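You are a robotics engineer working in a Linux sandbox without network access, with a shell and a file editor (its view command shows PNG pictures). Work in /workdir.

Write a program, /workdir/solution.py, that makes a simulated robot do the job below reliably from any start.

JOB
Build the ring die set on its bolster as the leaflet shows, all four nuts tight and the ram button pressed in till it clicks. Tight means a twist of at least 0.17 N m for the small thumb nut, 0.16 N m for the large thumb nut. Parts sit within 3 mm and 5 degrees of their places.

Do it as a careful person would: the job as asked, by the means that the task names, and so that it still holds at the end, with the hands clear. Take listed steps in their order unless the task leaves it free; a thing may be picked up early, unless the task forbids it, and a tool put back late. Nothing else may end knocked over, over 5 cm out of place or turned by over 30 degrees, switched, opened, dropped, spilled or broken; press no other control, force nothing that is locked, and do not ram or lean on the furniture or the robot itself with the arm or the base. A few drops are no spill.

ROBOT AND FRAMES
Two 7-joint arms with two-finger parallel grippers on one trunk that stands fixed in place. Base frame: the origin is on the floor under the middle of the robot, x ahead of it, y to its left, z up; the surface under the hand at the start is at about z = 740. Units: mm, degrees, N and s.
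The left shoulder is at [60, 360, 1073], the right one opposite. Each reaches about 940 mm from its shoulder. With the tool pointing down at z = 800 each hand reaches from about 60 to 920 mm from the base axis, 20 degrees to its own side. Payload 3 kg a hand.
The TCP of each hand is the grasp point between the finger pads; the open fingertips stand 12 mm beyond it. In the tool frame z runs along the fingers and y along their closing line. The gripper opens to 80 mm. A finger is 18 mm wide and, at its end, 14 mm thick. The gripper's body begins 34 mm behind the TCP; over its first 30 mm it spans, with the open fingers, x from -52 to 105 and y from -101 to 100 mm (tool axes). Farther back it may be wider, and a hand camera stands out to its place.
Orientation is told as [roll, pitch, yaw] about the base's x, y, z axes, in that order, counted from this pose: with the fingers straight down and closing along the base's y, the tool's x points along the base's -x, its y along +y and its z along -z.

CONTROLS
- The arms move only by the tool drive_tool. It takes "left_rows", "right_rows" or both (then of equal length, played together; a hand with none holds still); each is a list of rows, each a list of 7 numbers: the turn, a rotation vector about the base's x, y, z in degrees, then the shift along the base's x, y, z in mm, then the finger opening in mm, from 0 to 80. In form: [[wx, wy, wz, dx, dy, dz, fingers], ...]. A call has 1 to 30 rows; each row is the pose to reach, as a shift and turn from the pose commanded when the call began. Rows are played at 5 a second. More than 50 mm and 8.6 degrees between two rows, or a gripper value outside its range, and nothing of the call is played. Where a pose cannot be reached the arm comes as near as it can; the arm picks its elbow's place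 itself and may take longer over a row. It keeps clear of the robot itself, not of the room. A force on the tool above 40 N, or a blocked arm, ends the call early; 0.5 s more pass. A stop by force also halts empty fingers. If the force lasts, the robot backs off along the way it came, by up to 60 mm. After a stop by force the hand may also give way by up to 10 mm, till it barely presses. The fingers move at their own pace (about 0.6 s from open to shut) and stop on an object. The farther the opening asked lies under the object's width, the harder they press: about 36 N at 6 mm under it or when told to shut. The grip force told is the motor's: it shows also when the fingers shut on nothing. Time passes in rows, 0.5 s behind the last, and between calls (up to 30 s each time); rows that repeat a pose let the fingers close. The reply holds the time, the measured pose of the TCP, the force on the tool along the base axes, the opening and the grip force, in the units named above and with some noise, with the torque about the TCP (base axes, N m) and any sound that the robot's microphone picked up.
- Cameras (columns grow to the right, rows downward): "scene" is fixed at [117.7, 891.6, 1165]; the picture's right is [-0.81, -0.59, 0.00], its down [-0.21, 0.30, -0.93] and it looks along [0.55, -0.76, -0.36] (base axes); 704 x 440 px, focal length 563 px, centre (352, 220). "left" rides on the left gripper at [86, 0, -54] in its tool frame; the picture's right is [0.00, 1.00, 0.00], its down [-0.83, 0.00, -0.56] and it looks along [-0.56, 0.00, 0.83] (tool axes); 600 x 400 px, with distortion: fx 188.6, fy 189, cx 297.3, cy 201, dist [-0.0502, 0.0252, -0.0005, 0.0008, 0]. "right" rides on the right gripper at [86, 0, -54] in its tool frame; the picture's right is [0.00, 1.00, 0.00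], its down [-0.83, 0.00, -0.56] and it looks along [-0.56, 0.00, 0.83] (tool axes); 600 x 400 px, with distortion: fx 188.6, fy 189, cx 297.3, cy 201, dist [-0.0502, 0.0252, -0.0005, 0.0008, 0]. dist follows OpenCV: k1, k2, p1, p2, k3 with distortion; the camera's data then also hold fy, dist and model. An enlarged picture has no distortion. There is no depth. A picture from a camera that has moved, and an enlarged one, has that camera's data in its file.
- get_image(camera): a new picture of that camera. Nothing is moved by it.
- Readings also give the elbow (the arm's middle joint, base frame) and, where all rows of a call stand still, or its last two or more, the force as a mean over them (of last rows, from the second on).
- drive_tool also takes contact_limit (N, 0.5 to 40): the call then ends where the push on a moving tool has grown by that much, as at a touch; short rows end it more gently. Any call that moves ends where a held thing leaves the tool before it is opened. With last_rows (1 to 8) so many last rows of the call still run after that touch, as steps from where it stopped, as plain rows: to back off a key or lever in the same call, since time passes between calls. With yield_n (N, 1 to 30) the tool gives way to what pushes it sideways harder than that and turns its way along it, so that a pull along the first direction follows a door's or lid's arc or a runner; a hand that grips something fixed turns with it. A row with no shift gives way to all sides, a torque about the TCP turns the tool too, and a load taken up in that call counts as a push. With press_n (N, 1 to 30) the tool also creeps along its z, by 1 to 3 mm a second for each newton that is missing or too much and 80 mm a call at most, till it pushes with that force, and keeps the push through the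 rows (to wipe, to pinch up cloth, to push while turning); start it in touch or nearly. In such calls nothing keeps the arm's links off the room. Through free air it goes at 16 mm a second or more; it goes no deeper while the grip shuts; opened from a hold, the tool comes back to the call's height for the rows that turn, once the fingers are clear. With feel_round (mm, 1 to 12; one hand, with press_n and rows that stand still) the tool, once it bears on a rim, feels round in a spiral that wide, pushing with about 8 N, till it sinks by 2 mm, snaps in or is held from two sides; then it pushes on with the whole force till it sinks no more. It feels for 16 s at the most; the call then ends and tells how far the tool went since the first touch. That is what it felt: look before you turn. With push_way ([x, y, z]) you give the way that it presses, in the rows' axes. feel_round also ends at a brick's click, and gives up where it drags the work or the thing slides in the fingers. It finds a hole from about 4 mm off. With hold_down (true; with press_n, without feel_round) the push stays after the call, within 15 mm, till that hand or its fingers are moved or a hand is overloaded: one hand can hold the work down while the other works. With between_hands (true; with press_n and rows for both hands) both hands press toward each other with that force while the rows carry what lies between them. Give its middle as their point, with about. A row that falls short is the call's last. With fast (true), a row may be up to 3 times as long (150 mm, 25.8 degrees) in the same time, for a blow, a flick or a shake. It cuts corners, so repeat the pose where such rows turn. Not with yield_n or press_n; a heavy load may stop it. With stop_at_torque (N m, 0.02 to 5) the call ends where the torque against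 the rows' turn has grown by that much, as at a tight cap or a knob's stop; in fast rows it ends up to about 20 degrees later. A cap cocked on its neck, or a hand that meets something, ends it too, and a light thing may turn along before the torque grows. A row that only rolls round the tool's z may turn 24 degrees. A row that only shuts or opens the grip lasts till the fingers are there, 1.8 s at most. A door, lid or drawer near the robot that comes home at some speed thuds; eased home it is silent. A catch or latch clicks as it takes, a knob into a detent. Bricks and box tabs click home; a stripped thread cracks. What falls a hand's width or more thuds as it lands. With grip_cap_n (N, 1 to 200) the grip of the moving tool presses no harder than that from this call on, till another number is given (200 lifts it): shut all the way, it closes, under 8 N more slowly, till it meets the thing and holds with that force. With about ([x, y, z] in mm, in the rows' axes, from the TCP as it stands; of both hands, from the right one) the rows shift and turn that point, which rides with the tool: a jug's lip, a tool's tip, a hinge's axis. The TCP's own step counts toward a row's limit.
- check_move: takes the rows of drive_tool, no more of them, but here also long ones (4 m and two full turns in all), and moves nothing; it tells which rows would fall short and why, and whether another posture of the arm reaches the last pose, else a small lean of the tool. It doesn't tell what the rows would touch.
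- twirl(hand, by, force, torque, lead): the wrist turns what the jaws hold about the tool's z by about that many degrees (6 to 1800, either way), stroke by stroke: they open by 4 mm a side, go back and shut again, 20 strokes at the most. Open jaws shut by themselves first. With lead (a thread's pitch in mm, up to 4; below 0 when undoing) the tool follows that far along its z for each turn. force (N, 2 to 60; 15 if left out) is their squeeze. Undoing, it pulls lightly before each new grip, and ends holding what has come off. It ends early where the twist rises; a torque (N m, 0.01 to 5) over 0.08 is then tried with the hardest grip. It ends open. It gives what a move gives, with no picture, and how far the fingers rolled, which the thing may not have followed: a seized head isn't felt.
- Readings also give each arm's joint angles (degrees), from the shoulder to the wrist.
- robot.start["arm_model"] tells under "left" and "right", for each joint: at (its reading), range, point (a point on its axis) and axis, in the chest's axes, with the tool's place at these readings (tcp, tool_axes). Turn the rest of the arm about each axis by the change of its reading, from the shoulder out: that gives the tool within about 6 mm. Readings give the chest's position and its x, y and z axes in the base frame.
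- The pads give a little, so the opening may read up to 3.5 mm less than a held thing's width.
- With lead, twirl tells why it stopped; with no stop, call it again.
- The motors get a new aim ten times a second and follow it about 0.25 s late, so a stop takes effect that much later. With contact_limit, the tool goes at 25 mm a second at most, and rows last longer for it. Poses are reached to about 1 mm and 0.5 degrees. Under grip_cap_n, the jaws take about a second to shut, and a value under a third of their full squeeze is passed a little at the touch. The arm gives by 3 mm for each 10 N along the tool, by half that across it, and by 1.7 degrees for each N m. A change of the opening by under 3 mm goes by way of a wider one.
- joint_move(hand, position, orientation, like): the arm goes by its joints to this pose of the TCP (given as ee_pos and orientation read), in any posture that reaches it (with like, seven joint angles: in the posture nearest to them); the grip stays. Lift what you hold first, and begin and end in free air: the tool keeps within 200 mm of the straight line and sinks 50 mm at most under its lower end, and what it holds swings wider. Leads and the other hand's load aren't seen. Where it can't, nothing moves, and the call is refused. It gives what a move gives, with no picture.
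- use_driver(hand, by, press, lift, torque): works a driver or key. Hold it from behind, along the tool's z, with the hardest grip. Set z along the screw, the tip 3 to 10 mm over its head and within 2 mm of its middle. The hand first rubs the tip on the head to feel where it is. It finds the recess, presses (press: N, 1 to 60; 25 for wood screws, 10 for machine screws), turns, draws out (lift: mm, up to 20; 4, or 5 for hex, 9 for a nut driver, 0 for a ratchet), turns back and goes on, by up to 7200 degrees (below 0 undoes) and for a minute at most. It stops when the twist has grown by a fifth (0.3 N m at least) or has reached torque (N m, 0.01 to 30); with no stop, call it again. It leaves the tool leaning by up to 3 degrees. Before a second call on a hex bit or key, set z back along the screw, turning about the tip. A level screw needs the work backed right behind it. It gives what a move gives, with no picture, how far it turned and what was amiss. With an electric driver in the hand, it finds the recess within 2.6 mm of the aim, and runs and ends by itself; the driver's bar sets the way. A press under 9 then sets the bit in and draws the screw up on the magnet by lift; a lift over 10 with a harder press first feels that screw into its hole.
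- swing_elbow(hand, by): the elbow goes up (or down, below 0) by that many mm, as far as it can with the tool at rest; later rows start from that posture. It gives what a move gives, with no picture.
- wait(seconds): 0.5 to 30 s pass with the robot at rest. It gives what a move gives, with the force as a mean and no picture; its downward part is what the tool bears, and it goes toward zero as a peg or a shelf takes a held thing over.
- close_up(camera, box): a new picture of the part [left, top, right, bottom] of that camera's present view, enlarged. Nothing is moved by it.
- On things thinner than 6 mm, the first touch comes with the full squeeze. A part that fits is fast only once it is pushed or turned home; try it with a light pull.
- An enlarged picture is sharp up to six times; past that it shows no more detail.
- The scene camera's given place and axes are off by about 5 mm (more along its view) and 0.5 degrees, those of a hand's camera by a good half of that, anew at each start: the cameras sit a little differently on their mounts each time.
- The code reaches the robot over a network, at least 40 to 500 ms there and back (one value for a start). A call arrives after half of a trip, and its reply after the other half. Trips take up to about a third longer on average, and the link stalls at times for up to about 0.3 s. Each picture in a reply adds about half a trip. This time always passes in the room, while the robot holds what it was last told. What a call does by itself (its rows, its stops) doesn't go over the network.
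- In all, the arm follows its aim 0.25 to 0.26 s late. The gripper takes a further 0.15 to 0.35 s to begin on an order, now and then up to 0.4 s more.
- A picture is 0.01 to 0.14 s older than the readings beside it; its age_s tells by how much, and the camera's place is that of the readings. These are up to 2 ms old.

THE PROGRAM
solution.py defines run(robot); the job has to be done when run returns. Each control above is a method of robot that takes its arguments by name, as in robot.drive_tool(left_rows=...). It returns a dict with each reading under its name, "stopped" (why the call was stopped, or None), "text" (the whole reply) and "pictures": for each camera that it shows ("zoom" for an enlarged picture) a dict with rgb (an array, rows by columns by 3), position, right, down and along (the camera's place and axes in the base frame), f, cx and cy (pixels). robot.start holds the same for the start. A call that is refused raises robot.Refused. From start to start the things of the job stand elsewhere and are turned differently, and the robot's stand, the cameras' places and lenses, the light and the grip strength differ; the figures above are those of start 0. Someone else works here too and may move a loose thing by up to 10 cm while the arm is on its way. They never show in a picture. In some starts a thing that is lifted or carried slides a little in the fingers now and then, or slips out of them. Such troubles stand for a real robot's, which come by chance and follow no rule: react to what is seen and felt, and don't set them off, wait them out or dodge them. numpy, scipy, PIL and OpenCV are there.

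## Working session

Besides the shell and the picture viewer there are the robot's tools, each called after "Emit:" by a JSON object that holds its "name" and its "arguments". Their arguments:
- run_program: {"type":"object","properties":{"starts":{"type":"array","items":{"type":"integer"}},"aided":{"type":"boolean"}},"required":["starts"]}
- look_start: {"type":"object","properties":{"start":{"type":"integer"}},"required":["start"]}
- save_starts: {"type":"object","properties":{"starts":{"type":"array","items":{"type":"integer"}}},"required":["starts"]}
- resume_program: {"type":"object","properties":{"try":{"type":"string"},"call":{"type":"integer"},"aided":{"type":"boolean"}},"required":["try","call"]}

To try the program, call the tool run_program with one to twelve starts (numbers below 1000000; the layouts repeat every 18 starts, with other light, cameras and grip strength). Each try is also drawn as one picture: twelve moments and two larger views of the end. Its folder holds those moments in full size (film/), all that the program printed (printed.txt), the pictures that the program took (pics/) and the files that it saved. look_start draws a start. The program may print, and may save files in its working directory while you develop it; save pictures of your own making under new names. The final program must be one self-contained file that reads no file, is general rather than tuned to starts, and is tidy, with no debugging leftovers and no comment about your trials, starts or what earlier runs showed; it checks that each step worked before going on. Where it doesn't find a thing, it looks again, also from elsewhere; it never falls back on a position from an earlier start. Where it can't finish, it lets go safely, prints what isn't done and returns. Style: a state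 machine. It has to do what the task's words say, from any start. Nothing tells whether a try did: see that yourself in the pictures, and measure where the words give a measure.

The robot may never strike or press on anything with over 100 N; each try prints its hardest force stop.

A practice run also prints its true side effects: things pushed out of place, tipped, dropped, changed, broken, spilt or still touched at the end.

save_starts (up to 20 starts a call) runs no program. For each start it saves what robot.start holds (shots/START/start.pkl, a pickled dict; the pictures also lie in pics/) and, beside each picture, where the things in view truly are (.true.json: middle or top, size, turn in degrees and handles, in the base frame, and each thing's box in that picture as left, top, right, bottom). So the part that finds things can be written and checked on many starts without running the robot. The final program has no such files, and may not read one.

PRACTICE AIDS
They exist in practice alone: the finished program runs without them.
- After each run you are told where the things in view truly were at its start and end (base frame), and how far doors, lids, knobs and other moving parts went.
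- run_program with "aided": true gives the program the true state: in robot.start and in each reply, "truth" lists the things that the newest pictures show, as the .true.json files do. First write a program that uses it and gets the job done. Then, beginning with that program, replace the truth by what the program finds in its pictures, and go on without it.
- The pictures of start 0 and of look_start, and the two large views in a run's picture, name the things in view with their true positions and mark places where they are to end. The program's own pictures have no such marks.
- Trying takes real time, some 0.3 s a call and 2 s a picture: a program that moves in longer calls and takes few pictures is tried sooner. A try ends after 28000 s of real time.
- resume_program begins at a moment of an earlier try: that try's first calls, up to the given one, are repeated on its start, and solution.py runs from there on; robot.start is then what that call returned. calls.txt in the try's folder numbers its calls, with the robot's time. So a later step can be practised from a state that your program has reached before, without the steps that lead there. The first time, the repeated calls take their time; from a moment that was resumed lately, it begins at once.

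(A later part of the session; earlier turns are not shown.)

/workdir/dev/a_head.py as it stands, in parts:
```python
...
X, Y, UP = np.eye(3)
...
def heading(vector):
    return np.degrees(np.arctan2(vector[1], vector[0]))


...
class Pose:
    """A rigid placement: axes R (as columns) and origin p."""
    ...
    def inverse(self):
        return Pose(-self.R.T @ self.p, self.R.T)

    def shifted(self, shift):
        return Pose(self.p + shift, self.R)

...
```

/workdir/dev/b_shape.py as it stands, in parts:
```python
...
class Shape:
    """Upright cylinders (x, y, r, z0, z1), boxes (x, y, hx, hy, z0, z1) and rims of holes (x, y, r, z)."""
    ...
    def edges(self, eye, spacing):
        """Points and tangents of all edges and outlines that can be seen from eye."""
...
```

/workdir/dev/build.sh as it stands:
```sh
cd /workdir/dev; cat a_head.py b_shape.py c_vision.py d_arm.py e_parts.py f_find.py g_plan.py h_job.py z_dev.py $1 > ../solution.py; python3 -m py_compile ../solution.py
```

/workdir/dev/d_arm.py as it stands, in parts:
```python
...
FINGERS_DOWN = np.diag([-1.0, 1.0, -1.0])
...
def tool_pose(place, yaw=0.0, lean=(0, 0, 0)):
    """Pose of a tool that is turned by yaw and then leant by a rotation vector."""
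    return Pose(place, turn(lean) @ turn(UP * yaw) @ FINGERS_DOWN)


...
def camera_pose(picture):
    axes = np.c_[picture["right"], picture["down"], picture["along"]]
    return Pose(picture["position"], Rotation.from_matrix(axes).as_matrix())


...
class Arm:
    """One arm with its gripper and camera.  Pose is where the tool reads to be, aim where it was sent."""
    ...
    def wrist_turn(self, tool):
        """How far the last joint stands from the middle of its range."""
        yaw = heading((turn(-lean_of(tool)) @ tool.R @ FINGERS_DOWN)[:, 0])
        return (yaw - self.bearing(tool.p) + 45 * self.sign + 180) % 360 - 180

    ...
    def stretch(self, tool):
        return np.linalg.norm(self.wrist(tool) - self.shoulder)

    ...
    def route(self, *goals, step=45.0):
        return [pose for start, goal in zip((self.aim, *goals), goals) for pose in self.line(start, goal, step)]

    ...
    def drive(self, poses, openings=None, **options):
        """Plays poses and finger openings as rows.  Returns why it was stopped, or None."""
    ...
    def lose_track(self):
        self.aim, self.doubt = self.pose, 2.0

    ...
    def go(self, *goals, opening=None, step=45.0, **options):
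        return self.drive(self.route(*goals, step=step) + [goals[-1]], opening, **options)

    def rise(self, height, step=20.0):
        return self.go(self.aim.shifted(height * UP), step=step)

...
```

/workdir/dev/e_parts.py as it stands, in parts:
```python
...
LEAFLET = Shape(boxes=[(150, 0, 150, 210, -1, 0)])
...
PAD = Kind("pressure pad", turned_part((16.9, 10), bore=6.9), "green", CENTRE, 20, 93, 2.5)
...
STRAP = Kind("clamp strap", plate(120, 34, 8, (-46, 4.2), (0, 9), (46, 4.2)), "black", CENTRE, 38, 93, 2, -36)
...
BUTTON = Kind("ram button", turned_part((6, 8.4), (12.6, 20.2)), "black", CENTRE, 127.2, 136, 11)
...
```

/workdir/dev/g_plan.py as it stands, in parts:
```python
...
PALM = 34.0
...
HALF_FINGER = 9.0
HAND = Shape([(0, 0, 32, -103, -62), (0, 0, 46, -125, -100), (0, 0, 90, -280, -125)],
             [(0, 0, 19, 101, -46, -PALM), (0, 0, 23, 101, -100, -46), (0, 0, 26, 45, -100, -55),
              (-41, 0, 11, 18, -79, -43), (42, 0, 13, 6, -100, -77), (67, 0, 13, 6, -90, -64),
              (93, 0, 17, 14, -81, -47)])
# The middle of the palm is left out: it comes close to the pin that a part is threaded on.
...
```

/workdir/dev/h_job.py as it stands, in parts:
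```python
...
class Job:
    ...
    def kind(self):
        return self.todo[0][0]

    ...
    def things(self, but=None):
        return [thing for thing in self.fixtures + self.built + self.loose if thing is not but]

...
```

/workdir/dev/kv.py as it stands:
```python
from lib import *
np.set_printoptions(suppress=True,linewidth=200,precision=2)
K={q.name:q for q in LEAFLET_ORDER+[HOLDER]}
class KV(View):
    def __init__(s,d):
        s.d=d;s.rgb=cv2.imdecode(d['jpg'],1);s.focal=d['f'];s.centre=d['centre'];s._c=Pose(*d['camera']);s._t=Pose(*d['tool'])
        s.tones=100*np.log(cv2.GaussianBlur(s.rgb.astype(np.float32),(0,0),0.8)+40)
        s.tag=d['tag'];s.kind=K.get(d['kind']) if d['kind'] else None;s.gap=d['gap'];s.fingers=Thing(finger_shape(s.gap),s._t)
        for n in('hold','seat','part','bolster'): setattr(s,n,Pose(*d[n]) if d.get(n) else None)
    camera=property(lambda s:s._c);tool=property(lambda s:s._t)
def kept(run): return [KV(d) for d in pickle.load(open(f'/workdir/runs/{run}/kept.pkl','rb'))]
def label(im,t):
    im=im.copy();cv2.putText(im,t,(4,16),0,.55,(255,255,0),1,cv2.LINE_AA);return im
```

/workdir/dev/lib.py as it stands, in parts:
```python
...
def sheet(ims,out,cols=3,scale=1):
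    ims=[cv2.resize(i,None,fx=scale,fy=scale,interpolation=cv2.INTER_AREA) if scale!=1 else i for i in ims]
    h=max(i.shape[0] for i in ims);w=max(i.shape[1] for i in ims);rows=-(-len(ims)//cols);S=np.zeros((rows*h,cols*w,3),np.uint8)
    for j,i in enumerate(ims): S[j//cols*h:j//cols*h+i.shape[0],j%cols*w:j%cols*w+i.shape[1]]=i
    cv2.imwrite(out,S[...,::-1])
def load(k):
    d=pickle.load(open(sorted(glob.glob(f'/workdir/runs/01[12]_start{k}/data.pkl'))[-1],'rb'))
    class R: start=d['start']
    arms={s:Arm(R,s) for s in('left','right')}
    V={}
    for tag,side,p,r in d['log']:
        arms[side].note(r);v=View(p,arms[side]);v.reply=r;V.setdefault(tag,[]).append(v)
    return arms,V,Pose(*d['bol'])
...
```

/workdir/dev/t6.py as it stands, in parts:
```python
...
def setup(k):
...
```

```bash
cd /workdir/dev; cat > /tmp/a.py <<'E'
from t6 import *
ims=[]
for k in (5,6,11,13):
    job,R=setup(k);im=np.full((760,1000,3),235,np.uint8)
    f=lambda P:np.c_[(620-P[:,1])*.9,(1080-P[:,0])*.9].astype(int)
    for t in job.things():
        P=t.pose(t.shape.skin);c=(0,0,0) if t.kind is None else (200,0,0) if t.kind in(STRAP,PAD,BUTTON) else (0,0,200)
        if t.shape is LEAFLET: c=(0,170,0);P=P[::7]
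        for u in f(P): cv2.circle(im,tuple(map(int,u)),0,c,1)
        if t.kind: cv2.putText(im,t.kind.name[:11],tuple(map(int,f(t.pose.p[None])[0]+(12,-8))),0,.42,(0,0,0),1)
    cv2.putText(im,str(k),(10,30),0,1,(0,0,0),2);ims.append(im)
    for t in job.loose:
        if t.kind in(STRAP,PAD,BUTTON): print(k,t.kind.name,t.pose.p,round(heading(t.pose.R[:,0])),job.bolster.p)
sheet(ims,'/workdir/pics/m.png',2)
E
./r /tmp/a.py
```

```text
5 clamp strap [888.8 294.1 740. ] 54 [614.8 -15.  740. ]
5 ram button [ 575.5 -438.6  760. ] 19 [614.8 -15.  740. ]
5 pressure pad [ 534.1 -161.6  740. ] 0 [614.8 -15.  740. ]
6 clamp strap [662.9 274.8 740. ] 2 [615.1  85.  740. ]
6 ram button [ 581.9 -228.1  760. ] 30 [615.1  85.  740. ]
6 pressure pad [ 897.7 -174.6  740. ] 0 [615.1  85.  740. ]
11 ram button [ 551.9 -227.5  760. ] 174 [614.9  84.6 740. ]
11 pressure pad [ 688.6 -264.   740. ] 0 [614.9  84.6 740. ]
11 clamp strap [752.1  66.2 740. ] 100 [614.9  84.6 740. ]
13 ram button [ 794.3 -278.1  760. ] 1 [715.1 134.9 740. ]
13 pressure pad [489.4  99.8 740. ] 0 [715.1 134.9 740. ]
13 clamp strap [507.8 209.4 740. ] 100 [715.1 134.9 740. ]
```

View /workdir/pics/m.png

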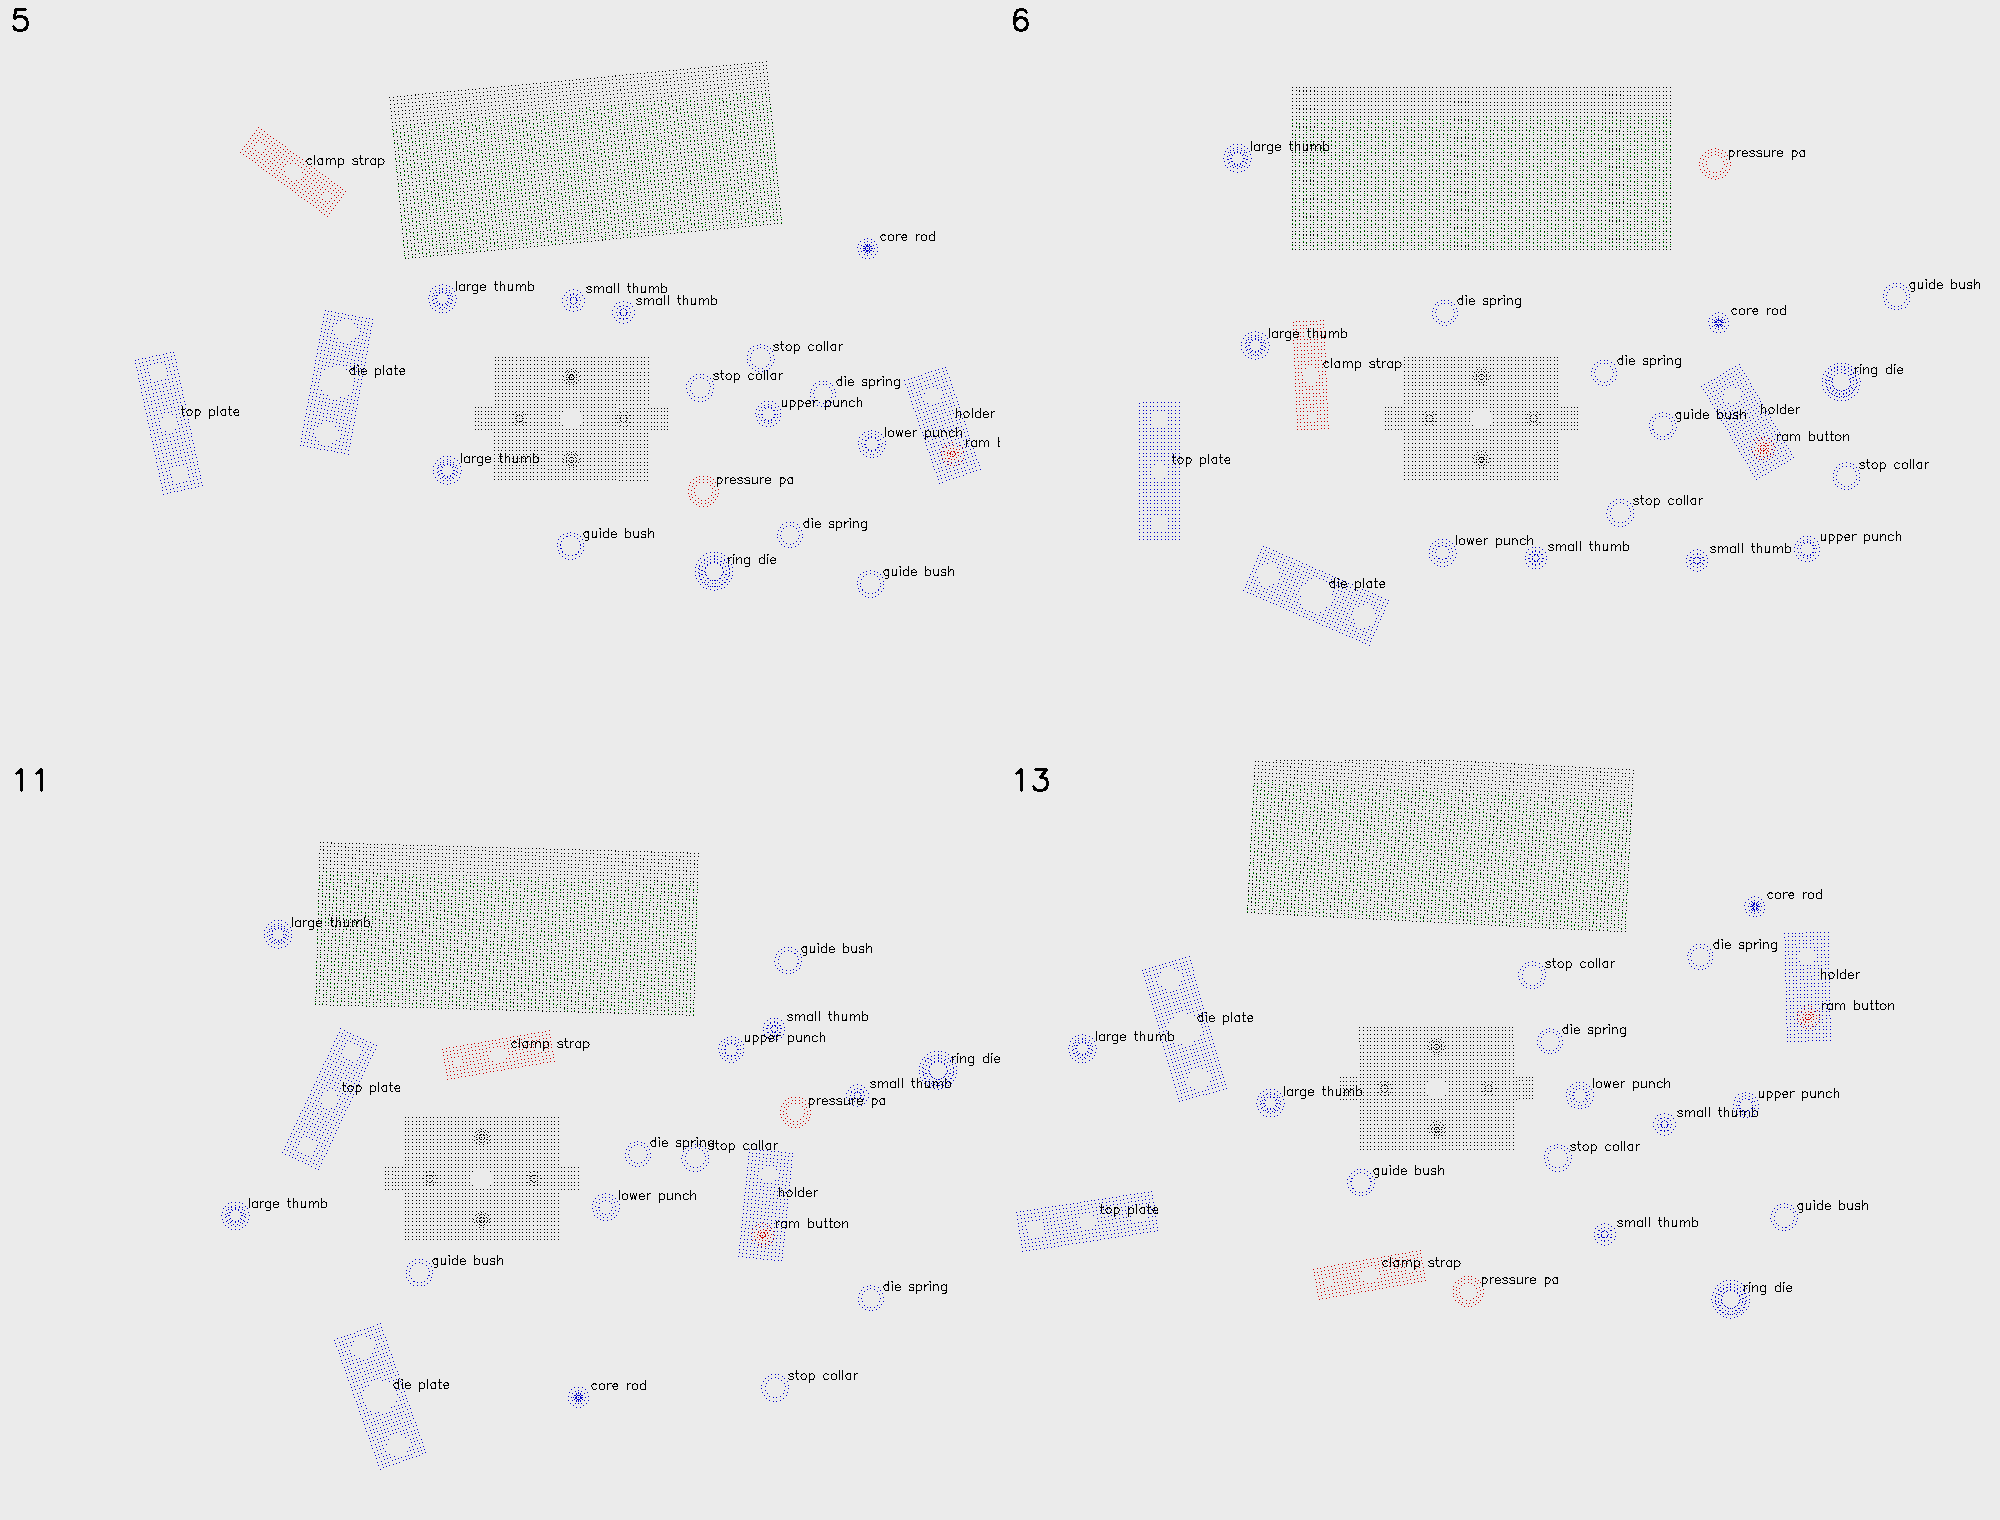

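```bash
cd /workdir; cat runs/006_start0/solution.py | head -40; cat runs/006_start0/printed.txt | head -20; ls runs/006_start0/pics; cat runs/006_start0/pics/010_zoom.json
```

```text
import numpy as np, pickle, time, cv2
from scipy.spatial.transform import Rotation as Rot
R0=np.diag([-1.,1,-1])
def ori(rpy): return Rot.from_euler('xyz',rpy,degrees=True).as_matrix()@R0
def box_for(pic,P,half):
    d=np.array(P)-pic['position']; X=np.array([d@pic['right'],d@pic['down'],d@pic['along']])
    K=np.array([[pic['f'],0,pic['cx']],[0,pic.get('fy',pic['f']),pic['cy']],[0,0,1]])
    uv=cv2.projectPoints(X[None],np.zeros(3),np.zeros(3),K,np.array(pic.get('dist',[0,0,0,0,0]),float))[0].ravel()
    h=half*pic['f']/X[2]*np.linalg.norm(X)/X[2]
    H,W=pic['rgb'].shape[:2]
    return [int(max(0,uv[0]-h)),int(max(0,uv[1]-h)),int(min(W,uv[0]+h)),int(min(H,uv[1]+h))]
def run(robot):
    out=[]
    def snap(hand,r,name,P,half):
        pic=dict(robot.start['pictures'][hand]); R=ori(r[hand+'_orientation']); 
        pic['position']=np.array(r[hand+'_ee_pos'])+R@[86,0,-54]; pic['right']=R@[0,1,0];pic['down']=R@[-.826,0,-.564];pic['along']=R@[-.564,0,.826]
        z=robot.close_up(camera=hand,box=box_for(pic,P,half)); out.append((hand,name,P,z,r))
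    print(robot.check_move(left_rows=[[0,0,0,100,0,-100,80],[0,0,0,600,0,-100,80]])['text'])
    print(robot.check_move(left_rows=[[0,0,0,100,0,-100,80],[0,0,150,100,0,-100,80]])['text'])
    print(robot.check_move(left_rows=[[0,0,0,100,0,-100,80],[0,0,50,100,0,-100,80]]))
    # the left hand seen by the scene camera
    for o in ([0,0,36],[0,0,-54],[0,-89,36]):
        try: r=robot.joint_move(hand='left',position=[480,480,960],orientation=o)
        except robot.Refused as e: print(e); continue
        robot.wait(seconds=0.5)
        z=robot.close_up(camera='scene',box=box_for(robot.start['pictures']['scene'],np.array([480,480,960])+ori(o)@[20,0,-70],115)); out.append(('scene','hand',None,z,r))
    L=[('left','large nut',[520,252,748],30),('left','die plate',[663,322,746],85),('left','top plate',[540,490,745],85),('left','clamp strap',[449,154,744],70),('left','lower punch',[550,169,765],36),
       ('right','small nut',[504,-71,748],28),('right','pad',[585,-55,745],28),('right','ring die',[685,-74,752],32),('right','spring',[724,-150,761],32),('right','collar',[609,-209,757],30),('right','bush',[642,-312,748],28),('right','button',[737,-255,771],70),('right','upper punch',[787,-53,764],36),('left','core rod',[774,157,779],50)]
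    prev='left'
    for hand,name,P,half in L:
        if hand!=prev: robot.joint_move(hand=prev,position=[450,400 if prev=='left' else -300,1100],orientation=[0,0,0])
        prev=hand
        for o,back in [([0,0,0],0),([0,-15,50 if hand=='right' else -50],70),([0,10,-70 if hand=='right' else 70],-40)]:
            Rz=Rot.from_euler('z',o[2],degrees=True).as_matrix()
            pos=np.array([P[0],P[1],0.])+Rz@[-back,0,0]; pos[2]=900 if name=='core rod' or name=='lower punch' else 865
            try: r=robot.joint_move(hand=hand,position=list(map(float,pos+[0,0,70])),orientation=o)
            except robot.Refused as e: print(hand,name,o,e); continue
            r=robot.drive_tool(**{hand+'_rows':[[0,0,0,0,0,-35,80],[0,0,0,0,0,-70,80],[0,0,0,0,0,-70,80]]})
            snap(hand,r,name,P,half)
            r=robot.drive_tool(**{hand+'_rows':[[0,0,0,0,0,40,80],[0,0,0,0,0,80,80]]})
left hand would fall short: row 2 (row 2: the arm is stretched; short by 278.0 mm and 0.0 degrees; no clear posture reaches the last pose from here)
every row is in reach
{'stopped': None, 'text': 'every row is in reach', 'every row is in reach': '', 'truth': [{'name': 'core rod', 'centre': [774.0, 157.0, 779.0], 'size': [22.0, 21.0, 79.0], 'yaw': 131.0, 'tilt': 0, 'foot_top_z': [740.0, 819.0]}, {'name': 'pressure pad', 'centre': [585.0, -55.0, 745.0], 'size': [34.0, 34.0, 10.0], 'yaw': -176.0, 'tilt': 0, 'foot_top_z': [740.0, 750.0]}, {'name': 'lower punch', 'centre': [550.0, 169.0, 765.0], 'size': [30.0, 30.0, 50.0], 'yaw': 115.0, 'tilt': 0, 'foot_top_z': [740.0, 790.0]}, {'name': 'clamp strap', 'centre': [449.0, 154.0, 744.0], 'size': [34.0, 120.0, 8.0], 'yaw': -10.0, 'tilt': 0, 'foot_top_z': [740.0, 748.0]}, {'name': 'die spring', 'centre': [724.0, -150.0, 761.0], 'size': [28.0, 28.0, 42.0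], 'yaw': 67.0, 'tilt': 0, 'foot_top_z': [740.0, 782.0]}, {'name': 'guide bush', 'centre': [642.0, -312.0, 748.0], 'size': [30.0, 30.0, 17.0], 'yaw': -84.0, 'tilt': 0, 'foot_top_z': [740.0, 757.0]}, {'name': 'stop collar', 'centre': [797.0, 100.0, 757.0], 'size': [30.0, 30.0, 35.0], 'yaw': -147.0, 'tilt': 0, 'foot_top_z': [740.0, 775.0]}, {'name': 'die spring', 'centre': [746.0, 5.0, 761.0], 'size': [28.0, 28.0, 42.0], 'yaw': 35.0, 'tilt': 0, 'foot_top_z': [740.0, 782.0]}, {'name': 'guide bush', 'centre': [634.0, 0.0, 748.0], 'size': [30.0, 30.0, 17.0], 'yaw': 70.0, 'tilt': 0, 'foot_top_z': [740.0, 757.0]}, {'name': 'stop collar', 'centre': [609.0, -209.0, 757.0], 'size': [30.0, 30.0, 35.0], 'yaw': 107.0, 'tilt': 0, 'foot_top_z': [740.0, 775.0]}, {'name': 'die plate', 'centre': [663.0, 322.0, 746.0], 'size': [152.0, 54.0, 12.0], 'yaw': 65.0, 'tilt': 0, 'foot_top_z': [740.0, 752.0]}, {'name': 'ring die', 'centre': [685.0, -74.0, 752.0], 'size': [42.0, 41.0, 24.0], 'yaw': 17.0, 'tilt': 0, 'foot_top_z': [740.0, 763.0]}, {'name': 'top plate', 'centre': [540.0, 490.0, 745.0], 'size': [152.0, 44.0, 10.0], 'yaw': -5.0, 'tilt': 0, 'foot_top_z': [740.0, 750.0]}, {'name': 'upper punch', 'centre': [787.0, -53.0, 764.0], 'size': [28.0, 28.0, 49.0], 'yaw': -87.0, 'tilt': 0, 'foot_top_z': [740.0, 789.0]}, {'name': 'ram button', 'centre': [737.0, -255.0, 771.0], 'size': [26.0, 25.0, 21.0], 'yaw': 169.0, 'tilt': 0, 'foot_top_z': [760.0, 781.0]}, {'name': 'small thumb nut', 'centre': [504.0, -71.0, 748.0], 'size': [25.0, 25.0, 15.0], 'yaw': 63.0, 'tilt': 0, 'foot_top_z': [740.0, 755.0]}], 'pictures': {}}
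000_left.json
000_left.png
000_right.json
000_right.png
000_scene.json
000_scene.png
006_zoom.json
006_zoom.png
010_zoom.json
010_zoom.png
014_zoom.json
014_zoom.png
018_zoom.json
018_zoom.png
023_zoom.json
023_zoom.png
028_zoom.json
028_zoom.png
032_zoom.json
032_zoom.png
037_zoom.json
037_zoom.png
042_zoom.json
042_zoom.png
047_zoom.json
047_zoom.png
051_zoom.json
051_zoom.png
057_zoom.json
057_zoom.png
061_zoom.json
061_zoom.png
066_zoom.json
066_zoom.png
071_zoom.json
071_zoom.png
076_zoom.json
076_zoom.png
080_zoom.json
080_zoom.png
085_zoom.json
085_zoom.png
091_zoom.json
091_zoom.png
096_zoom.json
096_zoom.png
101_zoom.json
101_zoom.png
106_zoom.json
106_zoom.png
110_zoom.json
110_zoom.png
115_zoom.json
115_zoom.png
119_zoom.json
119_zoom.png
124_zoom.json
124_zoom.png
129_zoom.json
129_zoom.png
133_zoom.json
133_zoom.png
138_zoom.json
138_zoom.png
142_zoom.json
142_zoom.png
147_zoom.json
147_zoom.png
152_zoom.json
152_zoom.png
156_zoom.json
156_zoom.png
161_zoom.json
161_zoom.png
165_zoom.json
165_zoom.png
170_zoom.json
170_zoom.png
174_zoom.json
174_zoom.png
179_zoom.json
179_zoom.png
183_zoom.json
183_zoom.png
187_zoom.json
187_zoom.png
192_zoom.json
192_zoom.png
196_zoom.json
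196_zoom.png
202_zoom.json
202_zoom.png
206_zoom.json
206_zoom.png
211_zoom.json
211_zoom.png
{"position": [117.7, 891.6, 1165.0], "right": [-0.8108, -0.5853, 0.0], "down": [-0.2132, 0.2953, -0.9313], "along": [0.5451, -0.7551, -0.3642], "f": 1018.7, "cx": 452.5, "cy": 345.8, "age_s": 0.067}
```

```bash
cd /workdir/dev; cat > /tmp/a.py <<'E'
from kv import *
NEW=Shape([(0, 0, 32, -103, -62), (0, 0, 46, -125, -100), (0, 0, 55, -290, -125)],
             [(0, 0, 19, 101, -46, -PALM), (0, 0, 23, 101, -100, -46), (0, 0, 26, 45, -100, -55),
              (-41, 0, 11, 18, -79, -43), (42, 0, 13, 6, -100, -77), (67, 0, 13, 6, -90, -64),
              (93, 0, 17, 14, -81, -47),(0,0,32,92,-162,-120)])
ims=[]
for n,o in (('006',[0,0,36]),('010',[0,0,-54]),('014',[0,-89,36])):
    j=json.load(open(f'/workdir/runs/006_start0/pics/{n}_zoom.json'));im=cv2.imread(f'/workdir/runs/006_start0/pics/{n}_zoom.png')[...,::-1].copy()
    cam=camera_pose(j);T=Pose([480,480,960],Rotation.from_euler('xyz',o,degrees=True).as_matrix()@FINGERS_DOWN)
    P,_=NEW.edges(T.inverse()(cam.p),3);L=cam.inverse()(T(P));U=L[:,:2]/L[:,2:]*j['f']+(j['cx'],j['cy'])
    for u in U: cv2.circle(im,tuple(map(int,u)),1,(255,0,0),-1)
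    ims.append(im)
ims.append(cv2.imread('/workdir/runs/013_start3/film.png')[...,::-1][:440,:704].copy())
sheet(ims,'/workdir/pics/m.png',2)
E
./r /tmp/a.py
```

```text
(no output)
```

View /workdir/pics/m.png

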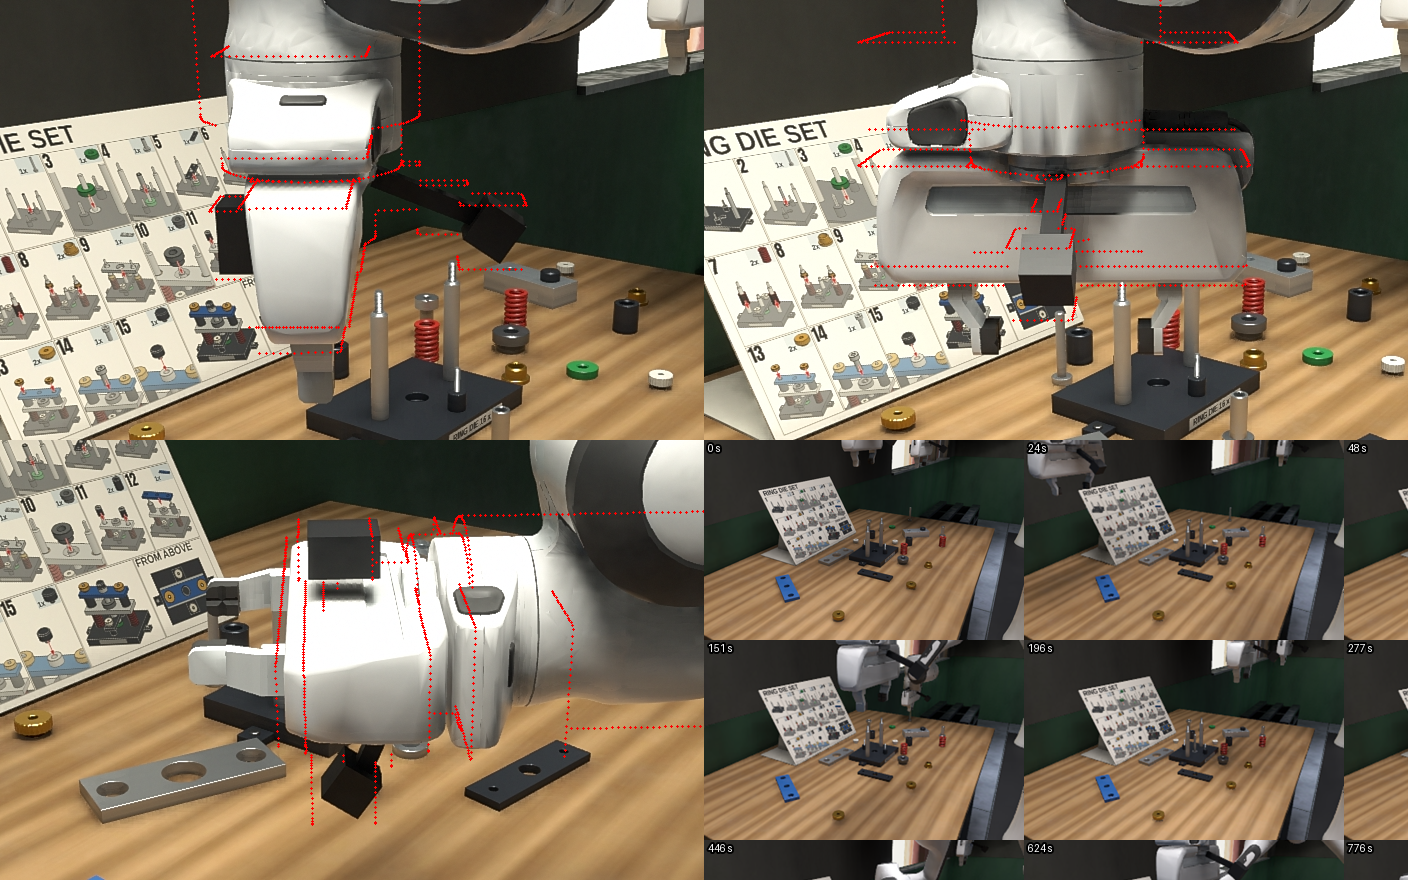

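```bash
cd /workdir/dev; python3 - <<'E'
s=open('g_plan.py').read()
s=s.replace("""HAND = Shape([(0, 0, 32, -103, -62), (0, 0, 46, -125, -100), (0, 0, 90, -280, -125)],
             [(0, 0, 19, 101, -46, -PALM), (0, 0, 23, 101, -100, -46), (0, 0, 26, 45, -100, -55),
              (-41, 0, 11, 18, -79, -43), (42, 0, 13, 6, -100, -77), (67, 0, 13, 6, -90, -64),
              (93, 0, 17, 14, -81, -47)])""","""HAND = Shape([(0, 0, 32, -100, -62), (0, 0, 46, -160, -100), (0, 0, 55, -290, -160)],
             [(0, 0, 19, 101, -46, -PALM), (0, 0, 23, 101, -100, -46), (0, 0, 26, 45, -100, -55),
              (0, 0, 34, 101, -150, -100), (-41, 0, 11, 18, -79, -43), (42, 0, 13, 6, -100, -77),
              (67, 0, 13, 6, -90, -64), (93, 0, 17, 14, -81, -47)])""")
open('g_plan.py','w').write(s)
E
(timeout 560 ./r t6.py 5 6 8 13 17 > /tmp/o1 2>&1 &  FALL=1 timeout 560 ./r t6.py 0 3 9 > /tmp/o2 2>&1; wait); cat /tmp/o1 /tmp/o2 | cut -c1-1500
```

```text
L 5 [clamp strap l direct False cost 17 lean 25 room 25,12] [spot [871. 361.] lean 25 tilt 0] !!! clamp strap ('TRAVEL', None) !!! clamp strap ('TRAVEL', None) !!! clamp strap ('TROUBLE', <State.SET_DOWN: 6>, Trouble('no clear way for the left hand')) [spot [871. 361.] lean 25 tilt 0] !!! clamp strap ('TRAVEL', None) !!! clamp strap ('TRAVEL', None) !!! clamp strap ('TRAVEL', None) !!! clamp strap ('TRAVEL', None) !!! clamp strap ('TRAVEL', None) !!! clamp strap ('TRAVEL', None) | left 16 calls 41 t 99 cpu 14
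L 6 !!! pressure pad ('TROUBLE', <State.LOCATE: 4>, Trouble('the pressure pad cannot be gripped where it is')) | left 18 calls 16 t 35 cpu 5
L 8 [die spring r direct False cost 5 lean 30 room 20,17] [spot [ 860. -400.] lean 30 tilt 0] | left 0 calls 326 t 903 cpu 46
L 13 [core rod r direct False cost 5 lean 30 room 25,25] [spot [ 581. -158.] lean 30 tilt 0] [die spring r direct False cost 2 lean 15 room 25,25] [spot [ 781. -118.] lean 15 tilt 0] [stop collar r direct False cost 14 lean 30 room 25,13] [spot [ 521. -138.] lean 30 tilt 0] [upper punch r direct False cost 0 lean 0 room 25,25] [spot [ 561. -238.] lean 0 tilt 0] [ram button r direct False cost 9 lean 0 room 3,25] [spot [ 561. -258.] lean 0 tilt 0] | left 0 calls 377 t 1037 cpu 70
L 17 [core rod r direct False cost 14 lean 45 room 25,19] [spot [ 576. -321.] lean 45 tilt 0] [lower punch r direct False cost 2 lean 10 room 25,25] [spot [ 556. -301.] lean 10 tilt 0] | left 0 calls 346 t 963 cpu 78
L 0 [guide bush r direct False cost 59 lean 20 room 25,21] [spot [ 574. -350.] lean 49 tilt 111] [guide bush r direct False cost 14 lean 20 room 25,22] [spot [ 569. -351.] lean 55 tilt 32] [ring die r direct False cost 10 lean 5 room 25,16] [spot [512. -94.] lean 60 tilt 16] [stop collar r direct False cost 8 lean 20 room 25,22] [spot [ 548. -210.] lean 60 tilt 10] [large thumb nut l direct False cost 14 lean 10 room 25,15] [spot [553. 330.] lean 52 tilt 28] [upper punch r direct False cost 57 lean 35 room 25,17] [spot [ 532. -172.] lean 30 tilt 115] [upper punch l direct False cost 6 lean 20 room 25,23] [spot [449. -71.] lean 60 tilt 1] | left 0 calls 398 t 1092 cpu 65
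L 3 [small thumb nut l direct False cost 3 lean 0 room 25,17] [spot [557. 308.] lean 50 tilt 0] [die spring r direct False cost 12 lean 5 room 18,18] [spot [435. -39.] lean 60 tilt 25] [die plate l direct True cost 23 lean 0 room 7,5] [large thumb nut r direct False cost 57 lean 20 room 25,22] [spot [393. 196.] lean 53 tilt 107] [large thumb nut r direct False cost 10 lean 20 room 25,22] [spot [399. 126.] lean 53 tilt 17] [large thumb nut l direct False cost 12 lean 40 room 25,16] [spot [538. 466.] lean 31 tilt 19] [upper punch r direct False cost 57 lean 40 room 25,16] [spot [ 740. -213.] lean 29 tilt 111] [upper punch r direct False cost 6 lean 35 room 25,22] [spot [ 717. -252.] lean 46 tilt 0] | left 0 calls 393 t 1080 cpu 92
L 9 [core rod r direct False cost 55 lean 30 room 25,25] [spot [ 736. -192.] lean 50 tilt 100] [core rod r direct False cost 25 lean 20 room 25,7] [spot [ 722. -168.] lean 59 tilt 16] [pressure pad r direct False cost 16 lean 5 room 25,16] [spot [ 422. -394.] lean 52 tilt 33] [die spring l direct False cost 9 lean 20 room 20,16] [spot [422.  12.] lean 60 tilt 10] [guide bush r direct False cost 16 lean 20 room 25,21] [spot [423.  90.] lean 55 tilt 32] [stop collar l direct False cost 3 lean 15 room 18,15] [spot [563. 310.] lean 15 tilt 0] [upper punch r direct False cost 55 lean 40 room 25,16] [spot [ 521. -170.] lean 29 tilt 111] [upper punch r direct False cost 6 lean 35 room 25,22] [spot [ 523. -170.] lean 46 tilt 0] | left 0 calls 404 t 1094 cpu 103
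```

```bash
cd /workdir/dev; cat > /tmp/x_drag.py <<'E'


def run(robot):
    L,R=Arm(robot,'left'),Arm(robot,'right')
    T={t['name']:t for t in robot.start['truth']}
    pad=T.get('pressure pad');far=pad is None or pad['centre'][0]>850
    if far: a,o,p,yaw,lean,d=R,L,np.array([897.7,-174.6,750]),-90,np.array([0,-22,0.]),np.array([-80,-60,0.])
    else: a,o,p,yaw,lean,d=L,R,np.array([752.1,66.2,748]),0,np.zeros(3),np.array([-10,120,0.])
    o.go(o.home)
    t=tool_pose((0,0,0),yaw,lean)
    if far and t.R[1,0]>0: t=tool_pose((0,0,0),yaw+180,lean)
    tips=t([(x,y,12) for x in(-9,9) for y in(-14,14)]);low=tips[tips[:,2]<tips[:,2].min()+.5].mean(0)
    t=t.shifted(p-low);print(a.stretch(t),a.wrist_turn(t),t.R[:,0].round(2))
    a.go(t.shifted([-120,-40*far,230] if far else [-30,0,230]),opening=0)
    if far: a.go(t.shifted([-100,-40,40]))
    a.go(t.shifted(15*UP));print(a.pose.p-t.p,a.reply['stopped'])
    print(a.go(t.shifted(-4*UP),step=4,contact_limit=4),a.pose.p-t.p,a.force)
    a.drive([a.aim]*4,press_n=8,push_way=[0,0,-1]);a.lose_track();print(a.pose.p-t.p,a.force)
    for i in range(2):
        print(a.drive(a.route(a.aim.shifted(d/2),step=8),press_n=8,push_way=[0,0,-1]));a.lose_track();print(a.pose.p-t.p,a.force)
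    a.rise(40)
E
cat a_head.py b_shape.py c_vision.py d_arm.py e_parts.py f_find.py g_plan.py z_dev.py /tmp/x_drag.py > ../solution.py; python3 -m py_compile ../solution.py
```

```text
(no output)
```

Emit:
{"name": "run_program", "arguments": {"starts": [6,11], "aided": true}}

```text
start 6: the program ran to its end; ended at 17 s after 9 calls; force stops 0; side effects: none; picture: runs/018_start6/film.png
truly, at the start (base frame, mm): core rod middle [721.0, -178.0, 779.0], turned 169.0 degrees; pressure pad middle [898.0, -174.0, 745.0], turned -39.0 degrees; lower punch middle [466.0, 128.0, 765.0], turned -151.0 degrees; clamp strap middle [663.0, 275.0, 744.0], turned -88.0 degrees; die spring middle [666.0, -51.0, 761.0], turned -65.0 degrees; guide bush middle [607.0, -116.0, 748.0], turned 5.0 degrees; stop collar middle [510.0, -69.0, 757.0], turned -43.0 degrees; die spring middle [732.0, 126.0, 761.0], turned -120.0 degrees; guide bush middle [750.0, -376.0, 748.0], turned -81.0 degrees; stop collar middle [550.0, -320.0, 757.0], turned 87.0 degrees; die plate middle [418.0, 269.0, 746.0], turned -114.0 degrees; ring die middle [656.0, -315.0, 752.0], turned -150.0 degrees; top plate middle [556.0, 443.0, 745.0], turned 0.0 degrees; upper punch middle [470.0, -277.0, 764.0], turned 58.0 degrees; ram button middle [582.0, -228.0, 771.0], turned -150.0 degrees; small thumb nut middle [457.0, -154.0, 748.0], turned -81.0 degrees
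truly, at the end (base frame, mm): core rod middle [721.0, -178.0, 779.0], turned 169.0 degrees; pressure pad middle [851.0, -208.0, 745.0], turned -39.0 degrees; lower punch middle [466.0, 128.0, 765.0], turned -151.0 degrees; clamp strap middle [663.0, 275.0, 744.0], turned -88.0 degrees; die spring middle [666.0, -51.0, 761.0], turned -65.0 degrees; guide bush middle [607.0, -116.0, 748.0], turned 5.0 degrees; stop collar middle [510.0, -69.0, 757.0], turned -43.0 degrees; die spring middle [732.0, 126.0, 761.0], turned -120.0 degrees; guide bush middle [750.0, -376.0, 748.0], turned -81.0 degrees; stop collar middle [550.0, -320.0, 757.0], turned 87.0 degrees; die plate middle [418.0, 269.0, 746.0], turned -114.0 degrees; ring die middle [656.0, -315.0, 752.0], turned -150.0 degrees; top plate middle [556.0, 443.0, 745.0], turned 0.0 degrees; upper punch middle [470.0, -277.0, 764.0], turned 58.0 degrees; ram button middle [582.0, -228.0, 771.0], turned -150.0 degrees; small thumb nut middle [457.0, -154.0, 748.0], turned -81.0 degrees
723.6835867624877 32.654647017939965 [-0. -1. -0.]
[-1.18529484 -1.8        15.72930144] None
None [-2.28529484 -0.9         9.82930144] [ 1.2 -1.8  0.2]
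[-3.28529484 -1.1         4.32930144] [ 0.   -0.33  0.02]
None
[-14.78529484  -9.5         -0.37069856] [-0.6 -0.1  2.7]
None
[-53.18529484 -38.9         -0.37069856] [1.3 2.  7.7]

start 11: the program ran to its end; ended at 15 s after 8 calls; force stops 0; side effects: none; picture: runs/018_start11/film.png
truly, at the start (base frame, mm): core rod middle [372.0, -22.0, 779.0], turned 67.0 degrees; pressure pad middle [688.0, -263.0, 745.0], turned 172.0 degrees; lower punch middle [583.0, -53.0, 765.0], turned -35.0 degrees; clamp strap middle [752.0, 67.0, 744.0], turned -170.0 degrees; die spring middle [482.0, -347.0, 761.0], turned -178.0 degrees; guide bush middle [511.0, 155.0, 748.0], turned 107.0 degrees; stop collar middle [638.0, -152.0, 757.0], turned 62.0 degrees; die spring middle [642.0, -88.0, 761.0], turned 134.0 degrees; guide bush middle [857.0, -255.0, 748.0], turned 0.0 degrees; stop collar middle [382.0, -241.0, 757.0], turned 115.0 degrees; die plate middle [373.0, 198.0, 746.0], turned -161.0 degrees; ring die middle [735.0, -422.0, 752.0], turned 92.0 degrees; top plate middle [703.0, 255.0, 745.0], turned -25.0 degrees; upper punch middle [758.0, -192.0, 764.0], turned -67.0 degrees; ram button middle [552.0, -227.0, 771.0], turned 174.0 degrees; small thumb nut middle [781.0, -240.0, 748.0], turned -175.0 degrees
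truly, at the end (base frame, mm): core rod middle [372.0, -22.0, 779.0], turned 67.0 degrees; pressure pad middle [688.0, -263.0, 745.0], turned 172.0 degrees; lower punch middle [583.0, -53.0, 765.0], turned -35.0 degrees; clamp strap middle [744.0, 184.0, 744.0], turned -171.0 degrees; die spring middle [482.0, -347.0, 761.0], turned -178.0 degrees; guide bush middle [511.0, 155.0, 748.0], turned 107.0 degrees; stop collar middle [638.0, -152.0, 757.0], turned 62.0 degrees; die spring middle [642.0, -88.0, 761.0], turned 134.0 degrees; guide bush middle [857.0, -255.0, 748.0], turned 0.0 degrees; stop collar middle [382.0, -241.0, 757.0], turned 115.0 degrees; die plate middle [373.0, 198.0, 746.0], turned -161.0 degrees; ring die middle [735.0, -422.0, 752.0], turned 92.0 degrees; top plate middle [706.0, 273.0, 745.0], turned -6.0 degrees; upper punch middle [758.0, -192.0, 764.0], turned -67.0 degrees; ram button middle [552.0, -227.0, 771.0], turned 174.0 degrees; small thumb nut middle [781.0, -240.0, 748.0], turned -175.0 degrees
672.4305812937448 67.98850426251119 [-1.  0.  0.]
[-2.5  0.6 15.8] None
stopped in row 6 (left hand): the force on the tool changed by as much as was asked; the commanded pose now lies on the row's line, as far along as the tool got [-0.3  0.8  0.3] [ 0.1 -0.9  0. ]
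[0.1 0.6 0.3] [-3.08  1.47  7.48]
None
[-4.  57.3  0.2] [ 1.8 -3.2  8.6]
None
[ -8.9 118.1   0.2] [ 0.8 -5.3  9.8]
```

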